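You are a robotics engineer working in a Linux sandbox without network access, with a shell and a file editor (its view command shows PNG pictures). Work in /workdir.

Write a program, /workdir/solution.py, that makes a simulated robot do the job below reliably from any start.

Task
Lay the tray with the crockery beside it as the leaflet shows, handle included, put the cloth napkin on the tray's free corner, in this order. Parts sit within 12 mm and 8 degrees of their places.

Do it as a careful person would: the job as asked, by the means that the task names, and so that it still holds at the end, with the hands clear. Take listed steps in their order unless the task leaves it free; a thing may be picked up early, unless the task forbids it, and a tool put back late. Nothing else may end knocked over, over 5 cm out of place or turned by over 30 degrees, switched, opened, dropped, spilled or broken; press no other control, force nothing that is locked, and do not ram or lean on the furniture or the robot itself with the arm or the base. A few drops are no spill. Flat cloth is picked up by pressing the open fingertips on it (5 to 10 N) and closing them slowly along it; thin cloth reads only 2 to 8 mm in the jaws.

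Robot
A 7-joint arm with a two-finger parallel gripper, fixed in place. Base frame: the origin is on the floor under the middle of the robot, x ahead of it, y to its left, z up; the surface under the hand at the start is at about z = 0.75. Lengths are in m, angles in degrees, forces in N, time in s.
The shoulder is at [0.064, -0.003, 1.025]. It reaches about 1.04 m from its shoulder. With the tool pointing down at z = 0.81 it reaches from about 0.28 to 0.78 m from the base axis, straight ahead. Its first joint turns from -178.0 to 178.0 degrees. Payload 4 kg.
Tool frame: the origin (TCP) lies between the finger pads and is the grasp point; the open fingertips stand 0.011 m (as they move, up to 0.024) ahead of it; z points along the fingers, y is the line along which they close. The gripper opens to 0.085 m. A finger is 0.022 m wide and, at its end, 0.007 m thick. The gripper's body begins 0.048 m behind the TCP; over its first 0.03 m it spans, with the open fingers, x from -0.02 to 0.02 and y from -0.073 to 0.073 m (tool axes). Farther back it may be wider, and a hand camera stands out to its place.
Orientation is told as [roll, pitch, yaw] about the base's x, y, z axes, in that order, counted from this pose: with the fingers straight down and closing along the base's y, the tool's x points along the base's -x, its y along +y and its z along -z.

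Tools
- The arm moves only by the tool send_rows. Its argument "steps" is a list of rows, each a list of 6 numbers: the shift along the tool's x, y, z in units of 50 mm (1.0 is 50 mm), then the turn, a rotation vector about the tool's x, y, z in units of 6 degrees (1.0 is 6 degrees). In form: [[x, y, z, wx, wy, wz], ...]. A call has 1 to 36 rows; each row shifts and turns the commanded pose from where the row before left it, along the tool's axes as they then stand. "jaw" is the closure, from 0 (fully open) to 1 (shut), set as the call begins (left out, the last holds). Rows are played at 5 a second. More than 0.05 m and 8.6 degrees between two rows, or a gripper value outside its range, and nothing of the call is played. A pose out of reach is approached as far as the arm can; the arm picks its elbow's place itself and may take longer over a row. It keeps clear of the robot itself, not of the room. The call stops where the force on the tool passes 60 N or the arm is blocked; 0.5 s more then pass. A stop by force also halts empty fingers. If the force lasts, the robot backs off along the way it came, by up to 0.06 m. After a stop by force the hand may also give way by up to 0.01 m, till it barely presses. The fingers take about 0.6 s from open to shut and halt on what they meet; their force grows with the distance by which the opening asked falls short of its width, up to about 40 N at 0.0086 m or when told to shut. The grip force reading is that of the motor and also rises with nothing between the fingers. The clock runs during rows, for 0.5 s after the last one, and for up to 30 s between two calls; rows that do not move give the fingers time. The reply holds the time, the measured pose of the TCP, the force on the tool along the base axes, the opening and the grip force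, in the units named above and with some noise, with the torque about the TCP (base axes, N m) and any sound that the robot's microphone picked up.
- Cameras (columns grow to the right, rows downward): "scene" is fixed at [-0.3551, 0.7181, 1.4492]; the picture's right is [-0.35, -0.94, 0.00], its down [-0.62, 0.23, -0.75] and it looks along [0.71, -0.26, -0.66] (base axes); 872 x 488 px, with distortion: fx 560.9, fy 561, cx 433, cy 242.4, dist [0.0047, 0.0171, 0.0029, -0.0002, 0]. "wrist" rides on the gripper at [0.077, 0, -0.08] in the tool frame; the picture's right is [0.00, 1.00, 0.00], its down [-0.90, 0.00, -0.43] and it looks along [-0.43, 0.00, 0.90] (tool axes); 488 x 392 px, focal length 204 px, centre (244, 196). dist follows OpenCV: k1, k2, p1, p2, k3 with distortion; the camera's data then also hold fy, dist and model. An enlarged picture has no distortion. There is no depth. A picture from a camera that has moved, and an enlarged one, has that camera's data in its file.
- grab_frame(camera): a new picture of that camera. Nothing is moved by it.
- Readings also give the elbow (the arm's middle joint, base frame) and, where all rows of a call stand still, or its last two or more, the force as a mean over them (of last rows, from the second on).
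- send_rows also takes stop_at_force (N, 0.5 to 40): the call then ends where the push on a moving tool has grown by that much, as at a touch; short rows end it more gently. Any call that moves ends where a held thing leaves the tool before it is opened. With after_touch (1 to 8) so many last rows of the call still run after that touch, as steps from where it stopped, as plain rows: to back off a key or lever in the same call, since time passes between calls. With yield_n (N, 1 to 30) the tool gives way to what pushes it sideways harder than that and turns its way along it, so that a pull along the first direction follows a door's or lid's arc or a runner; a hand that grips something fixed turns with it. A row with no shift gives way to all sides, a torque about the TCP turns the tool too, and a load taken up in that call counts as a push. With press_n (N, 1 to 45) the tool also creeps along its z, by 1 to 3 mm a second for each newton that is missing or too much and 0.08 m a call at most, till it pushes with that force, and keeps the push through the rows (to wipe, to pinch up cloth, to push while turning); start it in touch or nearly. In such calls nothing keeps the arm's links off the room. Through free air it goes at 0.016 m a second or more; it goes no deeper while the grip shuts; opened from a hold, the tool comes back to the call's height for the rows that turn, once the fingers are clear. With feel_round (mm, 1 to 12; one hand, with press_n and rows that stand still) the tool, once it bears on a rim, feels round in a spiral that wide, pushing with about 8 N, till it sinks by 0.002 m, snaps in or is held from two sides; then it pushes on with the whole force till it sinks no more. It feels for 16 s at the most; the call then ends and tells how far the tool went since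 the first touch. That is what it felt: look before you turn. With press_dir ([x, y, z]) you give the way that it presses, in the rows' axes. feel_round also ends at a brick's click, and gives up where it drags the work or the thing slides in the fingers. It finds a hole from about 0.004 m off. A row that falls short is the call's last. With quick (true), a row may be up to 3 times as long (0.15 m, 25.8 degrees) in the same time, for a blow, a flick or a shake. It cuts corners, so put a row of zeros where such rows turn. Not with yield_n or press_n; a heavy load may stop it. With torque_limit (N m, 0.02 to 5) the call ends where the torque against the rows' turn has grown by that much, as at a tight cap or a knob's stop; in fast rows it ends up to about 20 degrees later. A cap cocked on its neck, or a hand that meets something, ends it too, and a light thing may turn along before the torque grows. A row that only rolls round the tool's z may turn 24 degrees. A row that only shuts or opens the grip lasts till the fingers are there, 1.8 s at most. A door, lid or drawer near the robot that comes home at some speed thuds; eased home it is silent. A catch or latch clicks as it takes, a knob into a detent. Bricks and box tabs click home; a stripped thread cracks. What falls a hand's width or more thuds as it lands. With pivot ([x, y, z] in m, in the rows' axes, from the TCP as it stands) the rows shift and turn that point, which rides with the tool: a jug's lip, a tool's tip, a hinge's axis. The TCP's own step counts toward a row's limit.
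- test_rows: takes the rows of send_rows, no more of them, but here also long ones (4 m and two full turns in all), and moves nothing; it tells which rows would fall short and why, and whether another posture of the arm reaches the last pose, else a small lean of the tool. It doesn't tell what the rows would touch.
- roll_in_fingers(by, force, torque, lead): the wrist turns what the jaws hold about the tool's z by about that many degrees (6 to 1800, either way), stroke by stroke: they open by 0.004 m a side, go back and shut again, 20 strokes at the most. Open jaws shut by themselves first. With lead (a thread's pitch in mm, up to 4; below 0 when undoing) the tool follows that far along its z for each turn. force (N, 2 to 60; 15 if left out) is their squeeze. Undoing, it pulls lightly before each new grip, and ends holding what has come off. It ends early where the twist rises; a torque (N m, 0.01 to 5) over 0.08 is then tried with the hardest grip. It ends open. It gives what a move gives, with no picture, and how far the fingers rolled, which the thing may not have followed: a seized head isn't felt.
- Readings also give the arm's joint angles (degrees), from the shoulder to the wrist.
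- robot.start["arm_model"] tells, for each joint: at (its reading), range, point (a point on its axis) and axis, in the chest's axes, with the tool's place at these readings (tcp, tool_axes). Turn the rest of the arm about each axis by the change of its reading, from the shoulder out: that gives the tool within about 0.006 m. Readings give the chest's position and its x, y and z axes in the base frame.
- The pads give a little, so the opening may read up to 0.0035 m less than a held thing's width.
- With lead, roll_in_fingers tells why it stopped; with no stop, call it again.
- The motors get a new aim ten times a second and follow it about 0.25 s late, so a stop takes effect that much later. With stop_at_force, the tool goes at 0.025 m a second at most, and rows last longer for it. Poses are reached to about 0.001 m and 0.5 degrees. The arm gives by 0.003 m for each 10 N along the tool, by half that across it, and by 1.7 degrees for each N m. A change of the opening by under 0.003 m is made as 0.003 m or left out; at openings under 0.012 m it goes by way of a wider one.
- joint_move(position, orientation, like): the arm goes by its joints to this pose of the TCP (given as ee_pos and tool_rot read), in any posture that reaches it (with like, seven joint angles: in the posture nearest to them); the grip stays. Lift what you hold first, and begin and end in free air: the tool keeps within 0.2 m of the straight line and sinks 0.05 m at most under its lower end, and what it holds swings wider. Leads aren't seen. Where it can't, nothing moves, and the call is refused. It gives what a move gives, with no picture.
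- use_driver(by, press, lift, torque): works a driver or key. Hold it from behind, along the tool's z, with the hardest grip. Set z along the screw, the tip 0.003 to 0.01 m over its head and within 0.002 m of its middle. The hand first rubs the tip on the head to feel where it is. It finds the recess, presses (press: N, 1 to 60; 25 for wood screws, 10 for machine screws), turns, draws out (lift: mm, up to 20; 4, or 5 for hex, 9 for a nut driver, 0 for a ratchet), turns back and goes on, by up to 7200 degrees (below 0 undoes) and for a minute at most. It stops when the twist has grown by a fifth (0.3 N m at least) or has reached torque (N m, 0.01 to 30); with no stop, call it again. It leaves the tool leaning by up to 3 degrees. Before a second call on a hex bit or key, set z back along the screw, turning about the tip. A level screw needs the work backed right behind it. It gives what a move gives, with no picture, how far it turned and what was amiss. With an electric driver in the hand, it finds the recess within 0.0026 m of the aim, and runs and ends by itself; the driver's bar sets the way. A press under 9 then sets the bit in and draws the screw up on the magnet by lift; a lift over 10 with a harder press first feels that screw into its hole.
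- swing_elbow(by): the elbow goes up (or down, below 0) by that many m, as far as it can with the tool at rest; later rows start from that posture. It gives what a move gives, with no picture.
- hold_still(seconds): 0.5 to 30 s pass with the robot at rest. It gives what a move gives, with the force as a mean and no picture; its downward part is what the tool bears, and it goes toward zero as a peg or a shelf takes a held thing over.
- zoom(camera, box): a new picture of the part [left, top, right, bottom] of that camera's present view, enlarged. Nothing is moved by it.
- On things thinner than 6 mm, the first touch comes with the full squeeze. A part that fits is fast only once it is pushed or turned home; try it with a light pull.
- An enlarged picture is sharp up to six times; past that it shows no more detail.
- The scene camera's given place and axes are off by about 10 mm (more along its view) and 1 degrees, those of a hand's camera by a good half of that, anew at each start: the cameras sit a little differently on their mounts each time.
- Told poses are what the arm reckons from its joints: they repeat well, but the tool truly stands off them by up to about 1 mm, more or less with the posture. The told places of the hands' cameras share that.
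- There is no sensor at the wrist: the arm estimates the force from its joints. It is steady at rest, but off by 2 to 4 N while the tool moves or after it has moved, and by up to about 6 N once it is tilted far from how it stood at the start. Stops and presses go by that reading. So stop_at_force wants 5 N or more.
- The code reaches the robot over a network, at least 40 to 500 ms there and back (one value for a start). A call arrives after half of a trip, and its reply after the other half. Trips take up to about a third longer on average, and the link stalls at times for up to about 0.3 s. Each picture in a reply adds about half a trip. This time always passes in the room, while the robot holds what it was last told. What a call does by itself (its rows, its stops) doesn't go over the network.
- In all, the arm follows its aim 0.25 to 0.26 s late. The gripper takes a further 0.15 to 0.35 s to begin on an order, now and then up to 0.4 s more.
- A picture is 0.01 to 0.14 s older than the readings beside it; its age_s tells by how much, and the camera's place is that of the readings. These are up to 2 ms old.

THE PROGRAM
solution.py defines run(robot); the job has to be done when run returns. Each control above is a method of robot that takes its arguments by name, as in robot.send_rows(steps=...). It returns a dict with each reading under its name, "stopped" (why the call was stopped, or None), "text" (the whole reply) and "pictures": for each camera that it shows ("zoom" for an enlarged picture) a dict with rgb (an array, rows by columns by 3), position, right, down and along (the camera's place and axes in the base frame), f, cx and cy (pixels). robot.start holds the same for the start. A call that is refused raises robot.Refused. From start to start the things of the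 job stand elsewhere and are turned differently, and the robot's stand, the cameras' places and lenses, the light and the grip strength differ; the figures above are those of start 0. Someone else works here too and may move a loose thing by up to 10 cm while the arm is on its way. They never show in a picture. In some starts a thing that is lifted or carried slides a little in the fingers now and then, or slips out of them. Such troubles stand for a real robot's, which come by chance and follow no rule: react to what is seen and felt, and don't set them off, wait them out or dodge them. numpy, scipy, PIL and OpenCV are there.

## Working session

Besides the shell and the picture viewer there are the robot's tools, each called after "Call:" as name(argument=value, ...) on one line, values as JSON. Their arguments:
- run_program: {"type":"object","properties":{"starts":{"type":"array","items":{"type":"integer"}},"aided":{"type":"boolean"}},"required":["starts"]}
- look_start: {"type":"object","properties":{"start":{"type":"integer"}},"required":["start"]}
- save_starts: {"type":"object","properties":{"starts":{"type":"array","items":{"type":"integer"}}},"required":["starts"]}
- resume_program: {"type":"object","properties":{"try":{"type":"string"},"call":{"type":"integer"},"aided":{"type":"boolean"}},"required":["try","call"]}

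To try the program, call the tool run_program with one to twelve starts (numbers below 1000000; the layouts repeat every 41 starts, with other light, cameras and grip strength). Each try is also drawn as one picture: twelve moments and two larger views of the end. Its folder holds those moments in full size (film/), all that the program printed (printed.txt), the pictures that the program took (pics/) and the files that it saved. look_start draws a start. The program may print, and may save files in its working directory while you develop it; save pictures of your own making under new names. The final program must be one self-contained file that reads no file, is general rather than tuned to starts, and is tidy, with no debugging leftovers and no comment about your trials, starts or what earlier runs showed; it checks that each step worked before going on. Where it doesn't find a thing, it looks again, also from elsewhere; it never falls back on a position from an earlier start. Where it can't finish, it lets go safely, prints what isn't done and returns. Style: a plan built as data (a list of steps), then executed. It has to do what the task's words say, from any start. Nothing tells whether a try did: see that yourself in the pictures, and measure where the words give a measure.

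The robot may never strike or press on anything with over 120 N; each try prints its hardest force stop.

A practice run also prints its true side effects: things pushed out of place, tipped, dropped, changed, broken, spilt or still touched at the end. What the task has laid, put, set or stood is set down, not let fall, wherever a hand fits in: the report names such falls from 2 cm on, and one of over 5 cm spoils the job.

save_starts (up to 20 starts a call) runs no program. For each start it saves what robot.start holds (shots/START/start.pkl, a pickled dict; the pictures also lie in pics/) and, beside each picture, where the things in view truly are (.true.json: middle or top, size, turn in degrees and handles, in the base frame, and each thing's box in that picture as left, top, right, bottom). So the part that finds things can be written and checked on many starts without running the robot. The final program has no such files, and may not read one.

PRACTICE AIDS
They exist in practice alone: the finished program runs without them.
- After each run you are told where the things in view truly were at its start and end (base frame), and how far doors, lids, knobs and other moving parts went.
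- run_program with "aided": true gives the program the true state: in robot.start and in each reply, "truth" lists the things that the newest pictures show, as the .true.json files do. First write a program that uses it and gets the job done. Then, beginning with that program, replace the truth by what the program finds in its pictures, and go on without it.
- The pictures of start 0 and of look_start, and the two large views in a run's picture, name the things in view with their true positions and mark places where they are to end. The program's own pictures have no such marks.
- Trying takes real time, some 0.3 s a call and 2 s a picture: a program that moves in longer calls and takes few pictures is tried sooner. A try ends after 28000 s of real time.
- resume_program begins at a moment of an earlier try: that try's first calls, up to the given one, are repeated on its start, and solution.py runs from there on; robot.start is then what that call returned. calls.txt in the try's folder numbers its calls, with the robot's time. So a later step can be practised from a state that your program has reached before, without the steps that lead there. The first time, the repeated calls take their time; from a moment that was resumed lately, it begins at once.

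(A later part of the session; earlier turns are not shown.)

```bash
cd /workdir && cat build.sh && cat src/a_head.py src/b_motion.py
```

```text
#!/bin/bash
# ./build.sh final | dev [extra python line]
cd /workdir
if [ "$1" = final ]; then cat src/a_head.py src/b_motion.py src/c_eyes.py src/d_eyes.py src/e_job.py > solution.py
else (cat src/a_head.py src/b_motion.py src/c_eyes.py src/d_eyes.py src/e_job.py src/z_dev.py; echo "$2") > solution.py; fi
python3 -c "import solution"
"""Lay the coffee tray as its leaflet shows, then put the napkin on the free corner.

Lengths are in metres and angles in degrees. The tray's axes are x to the right and
y towards the leaflet, as the robot faces it.
"""
import itertools
from dataclasses import dataclass, field

import cv2
import numpy as np
from scipy.ndimage import map_coordinates
from scipy.optimize import least_squares
from scipy.spatial.transform import Rotation

# ------------------------------------------------------------------ the job as data

PLAN = [
    ("survey", "table"),
    ("lay", "saucer"),
    ("lay", "cup"),
    ("lay", "creamer"),
    ("lay", "sugar pot"),
    ("check", "saucer", "cup", "creamer", "sugar pot"),
    ("lay", "napkin"),
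    ("check", "saucer", "cup", "creamer", "sugar pot"),
    ("withdraw", "hand"),
]

# The leaflet's view from above: x, y and the way that the handle or spout points.
LEAFLET = {
    "saucer": (-0.0575, 0.0, None),
    "cup": (-0.0575, 0.0, -20.0),
    "creamer": (0.056, 0.069, 180.0),
    "sugar pot": (0.110, 0.069, None),
}
FREE_CORNER = (0.084, -0.035, None)
# How far and how much turned a piece may measure: when just laid, and at the most.
SNUG, PASSABLE = (0.0045, 3.5), (0.009, 6.0)
NAPKIN_SLACK = 0.012
ATTEMPTS = 7

# Radius and height of each piece of crockery.
SIZES = {
    "saucer": (0.0775, 0.023),
    "cup": (0.052, 0.069),
    "creamer": (0.0215, 0.054),
    "sugar pot": (0.023, 0.056),
}
TABLE = 0.75
TRAY_HALF, TRAY_CORNER, TRAY_RIM, TRAY_FLOOR = np.array([0.153, 0.111]), 0.032, 0.015, 0.004
WELL = 0.007                      # the saucer's well, over its foot
NAPKIN_HALF, NAPKIN_HEIGHT = 0.056, 0.011
LEAFLET_HALF, LEAFLET_HEIGHT, LEAFLET_LEAN = 0.21, 0.265, 27.0


class Unfinished(Exception):
    """A step that could not be done."""


# ------------------------------------------------------------------------ geometry

UP = np.array([0.0, 0.0, 1.0])
FINGERS_DOWN = np.diag([-1.0, 1.0, -1.0])
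norm = np.linalg.norm


def heading(angle):
    angle = np.radians(angle)
    return np.stack([np.cos(angle), np.sin(angle), np.zeros_like(angle)], axis=-1)


def bearing(v):
    return np.degrees(np.arctan2(v[..., 1], v[..., 0]))


def spin(angle):
    c, s, _ = heading(angle)
    return np.array([[c, -s, 0.0], [s, c, 0.0], [0.0, 0.0, 1.0]])


def wrap(angle, period=360.0):
    return (angle + period / 2) % period - period / 2


def apart(a, b):
    """The level distance between two points."""
    return norm((a - b)[..., :2], axis=-1)


def box_distance(points, half, corner=0.0):
    """The signed level distance from a rounded rectangle round the origin."""
    q = np.abs(points[..., :2]) - half + corner
    return norm(np.maximum(q, 0), axis=-1) + np.minimum(q.max(axis=-1), 0) - corner


@dataclass
class Spot:
    """Where a thing stands: the middle of its foot and its turn."""
    p: np.ndarray
    yaw: float = 0.0

    def at(self, points):
        return self.p + np.asarray(points) @ spin(self.yaw).T

    def local(self, points):
        return (points - self.p) @ spin(self.yaw)


@dataclass
class Pose:
    """The tool's place, its yaw (not wrapped) and a level vector for its lean."""
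    p: np.ndarray
    yaw: float
    lean: np.ndarray = field(default_factory=lambda: np.zeros(3))

    def __post_init__(self):
        tilt = cv2.Rodrigues(np.radians([self.lean[1], -self.lean[0], 0.0]))[0]
        self.axes = tilt @ spin(self.yaw) @ FINGERS_DOWN
        self.ahead = self.axes[:, 2]

    @staticmethod
    def read(reading, near_yaw):
        turn = Rotation.from_euler("xyz", reading["tool_rot"], degrees=True)
        axes = turn.as_matrix() @ FINGERS_DOWN
        ahead = axes[:, 2]
        lean = heading(bearing(ahead)) * np.degrees(np.arctan2(norm(ahead[:2]), -ahead[2]))
        p = np.array(reading["ee_pos"], float)
        yaw = -bearing(Pose(p, 0.0, lean).axes.T @ axes[:, 0])
        return Pose(p, near_yaw + wrap(yaw - near_yaw), lean)

    def shifted(self, by):
        return Pose(self.p + by, self.yaw, self.lean)

    def raised_to(self, z):
        return self.shifted(UP * max(z - self.p[2], 0.0))

    def towards(self, other, t):
        return Pose(self.p + (other.p - self.p) * t, self.yaw + (other.yaw - self.yaw) * t,
                    self.lean + (other.lean - self.lean) * t)

    def carried(self, source, target, turn):
        """This pose, after the thing it holds went from source to target and turned."""
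        return Pose(target + spin(turn) @ (self.p - source), self.yaw + turn,
                    spin(turn) @ self.lean)

    def put(self, spheres):
        """Spheres given in the tool's axes, in the base frame."""
        return np.c_[self.p + spheres[:, :3] @ self.axes.T, spheres[:, 3]]


def split(poses, step, turn):
    """The path through the poses, in small steps."""
    path = [poses[0]]
    for a, b in itertools.pairwise(poses):
        angle = abs(b.yaw - a.yaw) + norm(b.lean - a.lean)
        n = int(np.ceil(max(norm(b.p - a.p) / step, angle / turn, 1)))
        path += [a.towards(b, (k + 1) / n) for k in range(n)]
    return path


# ------------------------------------------------------------------------- the arm

FULL_OPEN = 0.085
UPPER_ARM, FOREARM, HAND = 0.421, 0.314, 0.3095
CAMERA_IN_TOOL = np.array([0.077, 0.0, -0.08])
TRAVEL_HEIGHT = TABLE + 0.14


def fingertip(opening):
    """How far the fingertips stand ahead of the TCP; they swing forward as they shut."""
    return np.sqrt(0.0571 ** 2 - (opening / 2 - 0.0049) ** 2) - 0.032


def hand_spheres(opening):
    """Spheres (x, y, z, radius in the tool's axes) that fill fingers, camera and wrist."""
    tip, half, part = fingertip(opening), opening / 2, opening / FULL_OPEN
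    finger = [(half + 0.0035 + back / 14, tip - back, 0.0036 + back / 14)
              for back in (0.003, 0.011, 0.02, 0.03)]
    joint = np.array([half + 0.024, tip - 0.05, 0.008])
    knuckle = np.array([0.055 + 0.009 * part, -0.064 - 0.024 * part, 0.009])
    finger += [(half + 0.012, tip - 0.042, 0.008), (half + 0.008, tip - 0.056, 0.009)]
    finger += [joint + (knuckle - joint) * t for t in np.linspace(0, 1, 5)]
    spheres = [(x, side * y, z, r) for y, z, r in finger for side in (-1, 1)
               for x in (-0.0075, 0.0075)]
    spheres += [(0, 0, -0.08, 0.033), (0, 0, -0.11, 0.04), (0.082, 0, -0.09, 0.024)]
    spheres += [(0.058, y, -0.155, 0.024) for y in (-0.028, 0, 0.028)]
    spheres += [(0, 0, -back, 0.046) for back in (0.15, 0.19, 0.23, 0.27, 0.31)]
    return np.array(spheres)


class Arm:
    """Moves the tool, and tells how well the joints would bear a pose."""

    def __init__(self, robot):
        self.robot = robot
        self.reading = start = robot.start
        self.shoulder = np.array(start["chest position"]) + start["arm_model"]["point"][1]
        self.opening = FULL_OPEN
        outwards = bearing(np.array(start["ee_pos"]) - self.shoulder)
        self.pose = Pose.read(start, start["joint angles"][6] - 180 + outwards)

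    @property
    def width(self):
        return self.reading["gripper_width"]

    @property
    def gripping(self):
        return self.reading["grip_force"] > 6 and self.width > self.opening + 0.001

    def is_at(self, pose):
        return norm(self.pose.p - pose.p) < 0.006 and norm(self.pose.axes - pose.axes) < 0.08

    def twist(self, pose):
        """The last joint's angle, roughly: 0 with the camera on the far side."""
        return pose.yaw + 180 - bearing(pose.p - self.shoulder)

    def untwisted(self, pose):
        """The same pose, with the yaw that the last joint can give."""
        twist = self.twist(pose)
        return Pose(pose.p, pose.yaw - twist + wrap(twist), pose.lean)

    def strain(self, pose):
        """0 for an easy pose, more near a joint's end, infinite beyond it."""
        wrist = pose.p - HAND * pose.ahead - self.shoulder
        reach, twist = norm(wrist), abs(self.twist(pose))
        if not 0.27 < reach < 0.729 or twist > 168:
            return np.inf
        dip = np.arccos((reach ** 2 + FOREARM ** 2 - UPPER_ARM ** 2) / (2 * reach * FOREARM))
        slope = np.arcsin(wrist[2] / reach) - dip
        forearm = heading(bearing(wrist)) * np.cos(slope) + UP * np.sin(slope)
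        bend = np.degrees(np.arccos(np.clip(forearm @ pose.ahead, -1, 1)))
        if bend > 114:
            return np.inf
        excess = [(reach - 0.69) / 0.025, (0.38 - reach) / 0.06, (twist - 110) / 50,
                  (bend - 100) / 10]
        return float(np.sum(np.maximum(excess, 0) ** 2))

    @staticmethod
    def rows(path):
        rows = []
        for a, b in itertools.pairwise(path):
            turn = Rotation.from_matrix(a.axes.T @ b.axes).as_rotvec(degrees=True)
            rows.append(np.r_[a.axes.T @ (b.p - a.p) / 0.05, turn / 6].tolist())
        return rows

    def can_follow(self, poses):
        rows = self.rows(split([self.pose, *poses], 0.3, 45))
        return len(rows) > 36 or "would fall short" not in self.robot.test_rows(steps=rows)

    def send(self, rows, yaw, opening=None, **options):
        if opening is not None:
            self.opening = opening
            options["jaw"] = float(np.clip(1 - opening / FULL_OPEN, 0, 1))
        self.reading = self.robot.send_rows(steps=rows, **options)
        self.pose = Pose.read(self.reading, yaw)
        return not self.reading["stopped"]

    def go(self, *poses, step=0.04, turn=8.0, **options):
        """Go through the poses; False if the move was stopped on the way."""
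        path = split([self.pose, *poses], step, turn)
        for k in range(0, len(path) - 1, 36):
            part = path[k:k + 37]
            before = self.reading["joint angles"][6] - self.pose.yaw
            arrived = self.send(self.rows(part), part[-1].yaw, **options)
            if not arrived:
                self.pose = Pose.read(self.reading, self.reading["joint angles"][6] - before)
                return False
        return True

    def swing(self, pose):
        """Go to a high pose by the joints, and arrive with the elbow up."""
        turn = Rotation.from_matrix(pose.axes @ FINGERS_DOWN).as_euler("xyz", degrees=True)
        like = [bearing(pose.p - self.shoulder), 30, 0, 70, 0, 70, self.twist(pose)]
        try:
            self.reading = self.robot.joint_move(position=pose.p.tolist(), orientation=turn.tolist(),
                                                 like=np.array(like).tolist())
        except self.robot.Refused:
            return self.go(pose)
        self.pose = Pose.read(self.reading, pose.yaw)
        return not self.reading["stopped"]

    def stay(self, rows=3, **options):
        """Stand still while the fingers move or the tool presses."""
        return self.send([[0.0] * 6] * rows, self.pose.yaw, **options)


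def pose_to_view(arm, point, height, twist=0):
    """An easy pose with the hand's camera at that height over the point, or nearly over it."""
    way = bearing(point - arm.shoulder)
    options = []
    for short, lean in itertools.product((0, 0.03, 0.06, 0.1, 0.15), (8, 14, 20, 26, 32)):
        pose = Pose(point + UP * height - heading(way) * short, way - 180 + twist, heading(way) * lean)
        pose = pose.shifted(-pose.axes @ CAMERA_IN_TOOL)
        options.append((arm.strain(pose) + (lean / 15) ** 2 + short / 0.005, pose))
    return min(options, key=lambda option: option[0])[1]


# ----------------------------------------------------------------------- clearance

def clearance(spheres, things):
    """The least gap between the spheres and the things."""
    points, gaps = spheres[:, :3], [np.full(len(spheres), 1.0)]

    def prism(level, top):
        return np.hypot(np.maximum(level, 0), np.maximum(top, 0)) \
            + np.minimum(np.maximum(level, top), 0)

    for name, spot in things.items():
        q = spot.local(points)
        x, y, z = q.T
        if name in SIZES:
            radius, height = SIZES[name]
            gaps.append(prism(np.hypot(x, y) - radius, z - height))
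        if name == "cup":
            gaps.append(prism(np.hypot(x - 0.066, y) - 0.016, z - 0.065))
        elif name == "tray":
            rim = np.abs(box_distance(q, TRAY_HALF, TRAY_CORNER) + 0.004) - 0.004
            gaps.append(prism(rim, z - TRAY_RIM))
        elif name == "napkin":
            gaps.append(prism(box_distance(q, NAPKIN_HALF), z - NAPKIN_HEIGHT))
        elif name == "leaflet":
            cos, sin, _ = heading(LEAFLET_LEAN)
            gaps.append(np.max([z * sin - y * cos, np.abs(x) - LEAFLET_HALF,
                                z - LEAFLET_HEIGHT, y - 0.2], axis=0))
    return float(np.min(np.min(gaps, axis=0) - spheres[:, 3]))


def find_route(arm, start, end, spheres, things, margin=0.012):
    """The shortest clear way for the spheres from start to end, as poses, or None."""
    margin = min(margin, *(clearance(pose.put(spheres), things) - 0.002 for pose in (start, end)))
    middle = (start.p + end.p) / 2
    offsets = np.arange(-0.3, 0.301, 0.05)
    vias = [middle + (x, y, 0) for x in offsets for y in offsets]
    vias.sort(key=lambda via: norm(via - start.p) + norm(via - end.p))
    for via in vias:
        there, rest = norm(via - start.p), norm(via - end.p)
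        bend = start.towards(end, (there + 1e-6) / (there + rest + 2e-6))
        route = [bend.shifted((via - bend.p) * (1, 1, 0)), end]
        path = split([start, *route], 0.015, 10)[1:]
        if clearance(np.vstack([pose.put(spheres) for pose in path]), things) >= margin \
                and all(np.isfinite(arm.strain(pose)) for pose in path):
            return route
    return None


# -------------------------------------------------------------------------- grasps

@dataclass
class Grasp:
    pose: Pose
    opening: float        # of the fingers, going in and letting go
    standoff: float       # how far back along the fingers the way in begins
    cost: float = 0.0
    sag: float = 0.0      # how far the lifted thing hangs below its place in the hand

    def entry(self, pose):
        return pose.shifted(-self.standoff * pose.ahead)


def with_tips_at(tips, yaw, lean, opening):
    pose = Pose(tips, yaw, lean)
    return pose.shifted(-fingertip(opening) * pose.ahead)


def saucer_grasps(spot):
    """A leaning pinch on the rim, with one finger slid under it."""
    opening, depth, rim_slope = 0.02, 0.018, 21
    for way, lean, side in itertools.product(range(0, 360, 15), (56, 50, 44), (-90, 90)):
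        cos, sin, _ = heading(lean)
        height = (opening / 2 + 0.007) * sin + 0.0015
        tips = spot.p - heading(way) * (0.0765 - depth * sin) + UP * height
        pose = with_tips_at(tips, way + side, heading(way) * lean, opening)
        sag = 0.108 * np.sin(np.radians(90 - lean - rim_slope))
        yield Grasp(pose, opening, 0.03, (56 - lean) / 6, sag)


def cup_grasps(spot):
    """A pinch on the wall from above, away from the handle."""
    for off, lean, side in itertools.product(range(-135, 136, 15), (0, -10, 10, -18, 18, -26, 26),
                                             (-90, 90)):
        way = spot.yaw + off
        rim = Pose(spot.p - heading(way) * 0.0485 + UP * SIZES["cup"][1], way + side,
                   heading(way) * 8 + heading(way + 90) * lean)
        yield Grasp(rim.shifted(-0.002 * rim.ahead), 0.032, 0.045,
                    (lean / 18) ** 2 + (off / 200) ** 2)


def body_grasps(spot):
    """A grasp round the body of a small pot, which leans best about the closing line."""
    for way, lean, cant in itertools.product(range(0, 360, 15), (0, -10, 10, -18, 18, -26, 26),
                                             (0, -8, 8)):
        tips = spot.p + UP * (0.015 + 0.011 * np.sin(np.radians(abs(lean))))
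        pose = Pose(tips + UP * 0.01, way, heading(way) * lean + heading(way + 90) * cant)
        pose = pose.shifted((0.01 - fingertip(0.045)) * pose.ahead)
        yield Grasp(pose, 0.064, 0.06, (lean / 18) ** 2 + (cant / 7) ** 2)


def napkin_grasps(spot):
    """Both fingertips on the middle of the cloth, square to its edges."""
    for way in (0, 180, 90, -90):
        pose = with_tips_at(spot.p + UP * 0.002, spot.yaw + way, np.zeros(3), 0.045)
        yield Grasp(pose, 0.045, 0.03, 3.0 * (way % 180 != 0), 0.038)


GRASPS = {"saucer": saucer_grasps, "cup": cup_grasps, "creamer": body_grasps,
          "sugar pot": body_grasps, "napkin": napkin_grasps}
# The opening that is asked to hold each thing, and the most that the jaws read when they do.
# Jaws that lose a pot stay too wide to catch it by its knob or rim.
GRIPS = {"saucer": (0.0, 0.014), "cup": (0.0, 0.014), "creamer": (0.03, 0.049),
         "sugar pot": (0.034, 0.052), "napkin": (0.0, 0.02)}


def held_spheres(name, spot, grasp):
    """The outline of a held thing, as small spheres in the tool's axes."""
    ring = heading(np.arange(0, 360, 15.0))
    radius, height = SIZES.get(name, (0.04, 0.02))
    foot = ring * min(radius, 0.04) - UP * grasp.sag
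    points = np.vstack([foot, ring * radius + UP * (height / 2 - grasp.sag / 2),
                        ring * radius + UP * height])
    if name == "cup":
        points = np.vstack([points, [(0.081, y, z) for y in (-0.01, 0.01) for z in (0.03, 0.06)]])
    points = (spot.at(points) - grasp.pose.p) @ grasp.pose.axes
    return np.c_[points, np.zeros(len(points))]


@dataclass
class Move:
    """One pick and place: the grasp, the way through the air, and the pose that sets down."""
    grasp: Grasp
    route: list
    place: Pose


def plan_move(arm, name, spot, target, turns, things):
    """The easiest way to bring a thing to the target; turns lists (turn, cost) to choose from."""
    others = {other: place for other, place in things.items() if other != name}

    def cost(grasp, pose):
        entry = grasp.entry(pose)
        strain = max(arm.strain(pose), arm.strain(entry.raised_to(TRAVEL_HEIGHT)))
        if np.isinf(strain):
            return strain
        spheres = hand_spheres(grasp.opening)
        gap = clearance(np.vstack([pose.put(spheres), entry.put(spheres)]), others)
        return strain + (max(0.015 - gap, 0) / 0.007) ** 2 + 3000 * max(0.003 - gap, 0) \
            if gap > 0 else np.inf

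    options = []
    for grasp in GRASPS[name](spot):
        grasp.pose = arm.untwisted(grasp.pose)
        grasp.cost += cost(grasp, grasp.pose)
        if np.isfinite(grasp.cost):
            options += [(grasp.cost + extra, grasp, turn) for turn, extra in turns]
    options.sort(key=lambda option: option[0])

    ranked = []
    for so_far, grasp, turn in options:
        if len(ranked) == 25 and so_far >= ranked[-1][0]:
            break
        place = grasp.pose.carried(spot.p, target, turn)
        total = so_far + cost(grasp, place)
        if np.isfinite(total):
            ranked = sorted([*ranked, (total, grasp, place)], key=lambda entry: entry[0])[:25]

    low = 0.038 if name in ("saucer", "cup") else 0.028
    for height in (low, 0.1):
        for _, grasp, place in ranked[::1 if height == low else 3]:
            top = max(TABLE + height, spot.p[2] + 0.012, target[2] + 0.012) + grasp.sag
            lifted = grasp.pose.shifted(UP * (top - spot.p[2]))
            over = place.shifted(UP * (top - target[2]))
            spheres = np.vstack([hand_spheres(GRIPS[name][1]), held_spheres(name, spot, grasp)])
            route = find_route(arm, lifted, over, spheres, others, 0.008)
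            hover = grasp.entry(grasp.pose).raised_to(TRAVEL_HEIGHT)
            if route and arm.can_follow([hover, grasp.pose, lifted, *route, place]):
                return Move(grasp, [lifted, *route], place)
    raise Unfinished(f"no clear way to move the {name}")
```

```bash
cd /workdir && cat src/c_eyes.py src/d_eyes.py
```

```text
# ------------------------------------------------------------------------ pictures

def reseated(place, axes, by):
    """A camera's place and axes after a shift and a turn in its own axes."""
    return place + axes @ by[:3], axes @ cv2.Rodrigues(by[3:])[0]


class Picture:
    """A picture with its camera; what the hand's spheres hide counts as not seen."""

    def __init__(self, data, hand=(), seat=np.zeros(6)):
        self.source = data, hand
        axes = np.c_[data["right"], data["down"], data["along"]]
        self.place, self.axes = reseated(np.array(data["position"]), axes, seat)
        self.focal = np.array([data["f"], data.get("fy", data["f"])])
        self.centre = np.array([data["cx"], data["cy"]]) - 0.5
        self.dist = data.get("dist")
        self.logs = np.log(cv2.GaussianBlur(np.float32(data["rgb"]), (0, 0), 0.6) + 10)
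        pixels = np.indices(self.logs.shape[:2])[::-1].transpose(1, 2, 0)
        rays = np.dstack([(pixels - self.centre) / self.focal, np.ones(pixels.shape[:2])])
        rays /= norm(rays, axis=-1, keepdims=True)
        for *middle, radius in hand:
            middle = (middle - self.place) @ self.axes
            tangent = middle @ middle - (radius + 0.003) ** 2
            if tangent > 0 and middle[2] > 0:
                self.logs[rays @ middle > np.sqrt(tangent)] = np.nan

    def project(self, points):
        q = (points - self.place) @ self.axes
        flat = q[..., :2] / np.where(q[..., 2:] > 0.01, q[..., 2:], np.nan)
        if self.dist is not None:
            k1, k2, p1, p2, k3 = self.dist
            r2 = np.sum(flat ** 2, axis=-1, keepdims=True)
            skew = 2 * flat @ np.array([[p2], [p1]])
            flat = flat * (1 + r2 * (k1 + r2 * (k2 + r2 * k3)) + skew) + r2 * (p2, p1)
            flat = np.where(r2 < 2, flat, np.nan)
        return self.centre + self.focal * flat

    def shade(self, tint, points):
        """The tint's value at the points, NaN where they are not seen."""
        pixels = np.nan_to_num(self.project(points), nan=-9.0)
        return map_coordinates(self.logs @ np.float32(tint), [pixels[..., 1], pixels[..., 0]],
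                               order=1, cval=np.nan)

    def grain(self, point):
        """The length that a pixel spans at the point."""
        return norm(point - self.place) / self.focal[0]


# ------------------------------------------------------------------------ outlines

# Weights of log red, green and blue, in which shadows hardly show.
BROWN, PALE, TEAL, WHITE, DARK = (1, -1, 0), (-1, 0, 1), (-1, 1, 0), (-0.5, 0, 1), (-0.5, -0.5, 0)


class Outline:
    """A level line round a thing, across which a tint rises by the contrast or more."""

    def __init__(self, corners, height, tint, contrast, count=60):
        run = np.r_[0, np.cumsum(norm(np.diff(corners, axis=0), axis=1))]
        marks = np.linspace(0, run[-1], count + 1)
        ends = np.stack([np.interp(marks, run, axis) for axis in corners.T], axis=1)
        self.points = (ends[1:] + ends[:-1]) / 2 + UP * height
        self.normals = heading(bearing(np.diff(ends, axis=0)) - 90)
        self.height, self.tint, self.contrast = height, tint, contrast


def rounded(half, corner):
    way = heading(np.arange(0.5, 361))
    return np.sign(way) * (np.r_[np.broadcast_to(half, 2), 0] - corner) + corner * way


def circle(radius):
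    return rounded(radius, radius)


def spouted(radius, spout):
    way = np.arange(-180.0, 181)
    return heading(way) * (radius + spout * np.exp(-(way[:, None] / 19) ** 2))


def open_box(half, start, end):
    """Three sides of a box that is open at x = start."""
    return np.array([(start, -half, 0), (end, -half, 0), (end, half, 0), (start, half, 0)])


OUTLINES = {
    "tray": Outline(rounded(TRAY_HALF, TRAY_CORNER), 0.014, BROWN, 0.2, 120),
    "leaflet": Outline(open_box(LEAFLET_HALF, -0.02, 0) @ spin(-90).T, 0.001, WHITE, 0.25),
    "saucer": Outline(circle(0.079), 0.022, WHITE, 0.3),
    "cup": Outline(circle(0.0525), 0.0677, WHITE, 0.3),
    "creamer": Outline(circle(0.0197), 0.0545, PALE, 0.3, 36),
    "sugar pot": Outline(circle(0.0225), 0.042, TEAL, 0.3, 36),
    "napkin": Outline(rounded(0.056, 0.003), 0.005, WHITE, 0.3),
}
CUP_OVER_SAUCER = Outline(circle(0.0523), 0.0677, (2, -1, 0), 0.08)
CUP_HANDLE = Outline(open_box(0.0103, 0.057, 0.0755), 0.057, DARK, 0.4, 24)
CREAMER_RIM = Outline(spouted(0.0197, 0.0042), 0.0545, PALE, 0.3, 120)


def sweep(pictures, outline, around, half, turns=(0,), cell=0.002, barred=None):
    """The spot within half of around at which the outline shows best, and how well, up to 1."""
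    border = int(norm(outline.points[:, :2], axis=1).max() / cell) + 4
    nx, ny = (np.broadcast_to(half, 2) / cell).astype(int)
    x, y = np.mgrid[-nx - border:nx + border + 1, -ny - border:ny + border + 1] * cell
    grid = around.at(np.dstack([x, y, np.full_like(x, outline.height)]))
    views = np.array([picture.shade(outline.tint, grid) for picture in pictures])
    seen = np.isfinite(views).sum(axis=0)
    plan = np.nansum(views, axis=0) / np.where(seen, seen, np.nan) / outline.contrast
    plan = np.float32(plan)
    middles = grid[border:-border, border:-border] - UP * outline.height
    allowed = True if barred is None else ~barred(middles)

    def shifted(by):
        i, j = border + np.rint(by[:2] / cell).astype(int)
        return plan[i:i + 2 * nx + 1, j:j + 2 * ny + 1]

    best = (around, 0.0)
    for turn in turns:
        total, count = np.zeros((2, *middles.shape[:2]), np.float32)
        for point, normal in zip(outline.points @ spin(turn).T, outline.normals @ spin(turn).T):
            step = shifted(point - 1.6 * cell * normal) - shifted(point + 1.6 * cell * normal)
            known = np.isfinite(step)
            total += np.where(known, np.clip(step, -1, 1), 0)
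            count += known
        score = allowed * total / np.maximum(count, 0.75 * len(outline.points))
        peak = np.unravel_index(np.argmax(score + 0.2 * cv2.blur(score, (3, 3))), score.shape)
        if score[peak] > best[1]:
            best = (Spot(middles[peak], around.yaw + turn), float(score[peak]))
    return best


def trace(picture, outline, spot, reach):
    """How far outwards of each of the outline's points its edge lies; NaN for no edge.

    The second answer tells which points are in view.
    """
    pace = picture.grain(spot.p) / 2
    count = int(reach / pace) + 2
    offsets = np.arange(-count - 3, count + 4) * pace
    lines = outline.points[:, None] + outline.normals[:, None] * offsets[:, None]
    profile = picture.shade(outline.tint, spot.at(lines))
    in_view = np.isfinite(profile[:, count - 1:count + 8]).all(axis=1)
    steps = np.nan_to_num(profile[:, :-6] - profile[:, 6:])
    peak = 1 + np.argmax(steps[:, 1:-1], axis=1)
    before, at, after = (steps[np.arange(len(steps)), peak + k] for k in (-1, 0, 1))
    edge = in_view & (at > outline.contrast / 2) & (at > before) & (at > after)
    fraction = (before - after) / np.minimum(2 * (before + after - 2 * at), -1e-9)
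    return np.where(edge, (peak + fraction - count) * pace, np.nan), in_view


def settle(pictures, outline, spot, turning=False, slack=0.001):
    """Fit the outline to its edges near the spot; also tells what share of it was found."""
    slopes = np.c_[outline.normals[:, :2], np.cross(outline.points, outline.normals)[:, 2] * turning,
                   np.ones(len(outline.points))]
    slopes = np.tile(slopes, (len(pictures), 1))
    damping = np.diag([0.05, 0.05, 1e-7, 0.05])
    for reach in (0.005, 0.003, 0.002):
        traces = [trace(picture, outline, spot, reach + slack) for picture in pictures]
        offsets, in_view = (np.concatenate(part) for part in zip(*traces))
        found = np.isfinite(offsets)
        offsets, weights = np.nan_to_num(offsets), found * 1.0
        for _ in range(6):
            change = np.linalg.solve(slopes.T * weights @ slopes + damping,
                                     slopes.T * weights @ offsets)
            misfit = np.abs(offsets - slopes @ change)
            weights = found / (1 + (2 * misfit / slack) ** 2)
        spot = Spot(spot.at((*change[:2], 0)), spot.yaw + np.degrees(change[2]))
    share = np.sum(found & (misfit < slack)) / max(in_view.sum(), len(outline.points) / 2)
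    return spot, share * (abs(change[3]) < 0.002 + slack)


def calibrate(pictures, things, seat):
    """The hand camera's seat with which the things' edges agree best in all the pictures."""
    sightings = []
    for picture, (k, (name, spot)) in itertools.product(pictures, enumerate(things.items())):
        outline, turning = OUTLINES[name], name == "tray"
        spot, _ = sweep([picture], outline, spot, 0.02)
        spot, share = settle([picture], outline, spot, turning, 0.002)
        if share > 0.7:
            offsets, _ = trace(picture, outline, spot, 0.002)
            found = np.isfinite(offsets)
            edges = spot.at(outline.points + outline.normals * offsets[:, None])[found]
            sightings.append((picture, k, name, found, (edges - picture.place) @ picture.axes))

    def misfits(guess):
        parts = [(seat + guess[:6]) / (4, 4, 4, 6, 6, 6), guess[6:] / 100]
        for picture, k, name, found, rays in sightings:
            outline, (x, y, turn) = OUTLINES[name], guess[6:].reshape(-1, 3)[k]
            spot = Spot(things[name].at((x, y, 0)), things[name].yaw + np.degrees(turn))
            place, axes = reseated(picture.place, picture.axes, guess[:6])
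            rays = rays @ axes.T
            edges = spot.local(place + rays * (TABLE + outline.height - place[2]) / rays[:, 2:])
            parts.append(np.sum((edges - outline.points[found]) * outline.normals[found], axis=1))
        return np.concatenate(parts)

    start = np.zeros(6 + 3 * len(things))
    return seat + least_squares(misfits, start, loss="soft_l1", f_scale=0.0007, x_scale=0.003).x[:6]


# ------------------------------------------------------------------------ the eyes

class Eyes:
    """Takes the pictures, and keeps the spots of the things that they showed."""

    def __init__(self, robot, arm):
        self.robot, self.arm = robot, arm
        self.seat = np.zeros(6)
        self.things = {}

    def hand(self):
        return self.arm.pose.put(hand_spheres(self.arm.width))

    def scene(self):
        return Picture(self.robot.grab_frame(camera="scene")["pictures"]["scene"])

    def wide(self):
        data = self.robot.grab_frame(camera="wrist")["pictures"]["wrist"]
        return Picture(data, self.hand(), self.seat)

    def enlarged(self, wide, middle, radius):
        pixels = wide.project(middle + circle(radius))
        size = wide.logs.shape[1::-1]
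        box = np.clip([np.nanmin(pixels, axis=0), np.nanmax(pixels, axis=0)], 0, size)
        reply = self.robot.zoom(camera="wrist", box=box.astype(int).ravel().tolist())
        return Picture(reply["pictures"]["zoom"], self.hand(), self.seat)

    def find_tray(self, pictures):
        """Search all within reach for the tray; its y axis points away from the robot."""
        spot, score = sweep(pictures, OUTLINES["tray"], Spot(UP * TABLE), 0.95, range(0, 180, 4), 0.007)
        if score < 0.7:
            return False
        facing = bearing(spot.p) - 90
        self.things["tray"] = Spot(spot.p, facing + wrap(spot.yaw - facing, 180))
        return True

    def follow_tray(self, pictures, slack=0.003):
        """Note where the tray stands now, if enough of it shows and it has moved."""
        outline, old = OUTLINES["tray"], self.things["tray"]
        spot, score = sweep(pictures, outline, old, 0.12, range(-16, 17, 2), 0.004)
        if score < 0.6:
            return False
        spot, share = settle(pictures, outline, spot, True, 0.0015)
        if share > 0.6 and (apart(spot.p, old.p) > slack or abs(spot.yaw - old.yaw) > 400 * slack):
            self.things["tray"] = spot
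        return True

    def find_leaflet(self, pictures):
        tray = self.things["tray"]
        spot, score = sweep(pictures, OUTLINES["leaflet"], Spot(tray.at((0, 0.22, 0)), tray.yaw),
                            (0.25, 0.12), range(-20, 21), 0.003)
        if score > 0.6:
            self.things["leaflet"] = spot
        return score > 0.6

    def learn_seat(self, pictures, names):
        """Correct the hand camera's seat by these things; the pictures come back corrected."""
        marks = {name: self.things[name] for name in names if name in self.things}
        self.seat = calibrate(pictures, marks, self.seat)
        return [Picture(*picture.source, self.seat) for picture in pictures]

    def standing(self, name, spot):
        """The spot, at the height of what it stands on."""
        on_tray = box_distance(self.things["tray"].local(spot.p), TRAY_HALF) < 0
        height = TABLE + TRAY_FLOOR * on_tray
        if name == "cup" and self.over_saucer(spot.p):
            height = self.things["saucer"].p[2] + WELL
        return Spot(np.r_[spot.p[:2], height], spot.yaw)

    def over_saucer(self, point):
        return "saucer" in self.things and apart(point, self.things["saucer"].p) < 0.06

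    def search(self, pictures, name, seen):
        """Where a loose thing shows best, away from the leaflet and those already seen."""
        tray = self.things["tray"]

        def barred(points):
            x, y, _ = np.moveaxis(self.things["leaflet"].local(points), -1, 0)
            taken = (y > 0) & (np.abs(x) < LEAFLET_HALF + y)
            for other, spot in seen.items():
                if other in SIZES and (name, other) != ("cup", "saucer"):
                    taken |= apart(points, spot.p) < SIZES[other][0] + 0.01
            return taken

        turns = range(-45, 45, 5) if name == "napkin" else (0,)
        spot, score = sweep(pictures, OUTLINES[name], Spot(tray.at((0, -0.07, 0.002)), tray.yaw),
                            (0.52, 0.3), turns, 0.003 if name == "napkin" else 0.002, barred)
        if name == "cup" and score < 0.75 and "saucer" in seen:
            middle = Spot(seen["saucer"].p + UP * WELL)
            spot, _ = sweep(pictures, CUP_OVER_SAUCER, middle, 0.04, cell=0.0015)
            spot, score = sweep(pictures, CUP_HANDLE, spot, 0.003, range(0, 360, 3), 0.0015)
            score += 0.15
        elif name == "cup":
            spot = sweep(pictures, CUP_HANDLE, spot, 0, range(0, 360, 3))[0]
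        return self.standing(name, spot) if score > 0.7 else None

    def glance(self, pictures):
        """The rough spots of all loose things in the pictures; notes those that are new or moved."""
        seen = {}
        for name in ("sugar pot", "saucer", "cup", "creamer", "napkin"):
            spot = self.search(pictures, name, seen)
            if spot is not None:
                seen[name] = spot
                if name not in self.things or apart(spot.p, self.things[name].p) > 0.02:
                    self.things[name] = spot
        return seen

    def measure(self, wide, name, rough):
        """A thing's exact spot from an enlarged picture; None if it does not show there."""
        radius, height = SIZES.get(name, (0.08, 0.0))
        picture = [self.enlarged(wide, rough.p + UP * height, radius * 1.25 + 0.022)]
        if name == "napkin":
            spot, share = settle(picture, OUTLINES[name], rough, True, 0.005)
        elif name == "creamer":
            spot, _ = settle(picture, OUTLINES[name], rough)
            spot, _ = sweep(picture, CREAMER_RIM, spot, 0.001, range(0, 360, 3), 0.0004)
            spot, share = settle(picture, CREAMER_RIM, spot, True, 0.0007)
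        elif name == "cup":
            rim = CUP_OVER_SAUCER if self.over_saucer(rough.p) else OUTLINES[name]
            spot, share = settle(picture, rim, sweep(picture, rim, rough, 0.006, cell=0.001)[0])
            spot, score = sweep(picture, CUP_HANDLE, spot, 0, np.arange(0, 360, 0.5), 0.0007)
            share = min(share + 0.1, score)
        else:
            spot, share = settle(picture, OUTLINES[name], rough)
        return self.standing(name, spot) if share > 0.55 else None

    def still_there(self, name):
        """Whether a new picture shows the thing where it was measured."""
        known, picture = self.things[name], [self.wide()]
        outlines = [OUTLINES[name]] + [CUP_OVER_SAUCER] * (name == "cup")
        spot, score = max((sweep(picture, outline, known, 0.015, cell=0.0015) for outline in outlines),
                          key=lambda match: match[1])
        return score > 0.4 and apart(spot.p, known.p) < (0.006 if name in ("creamer", "sugar pot") else 0.009)
```

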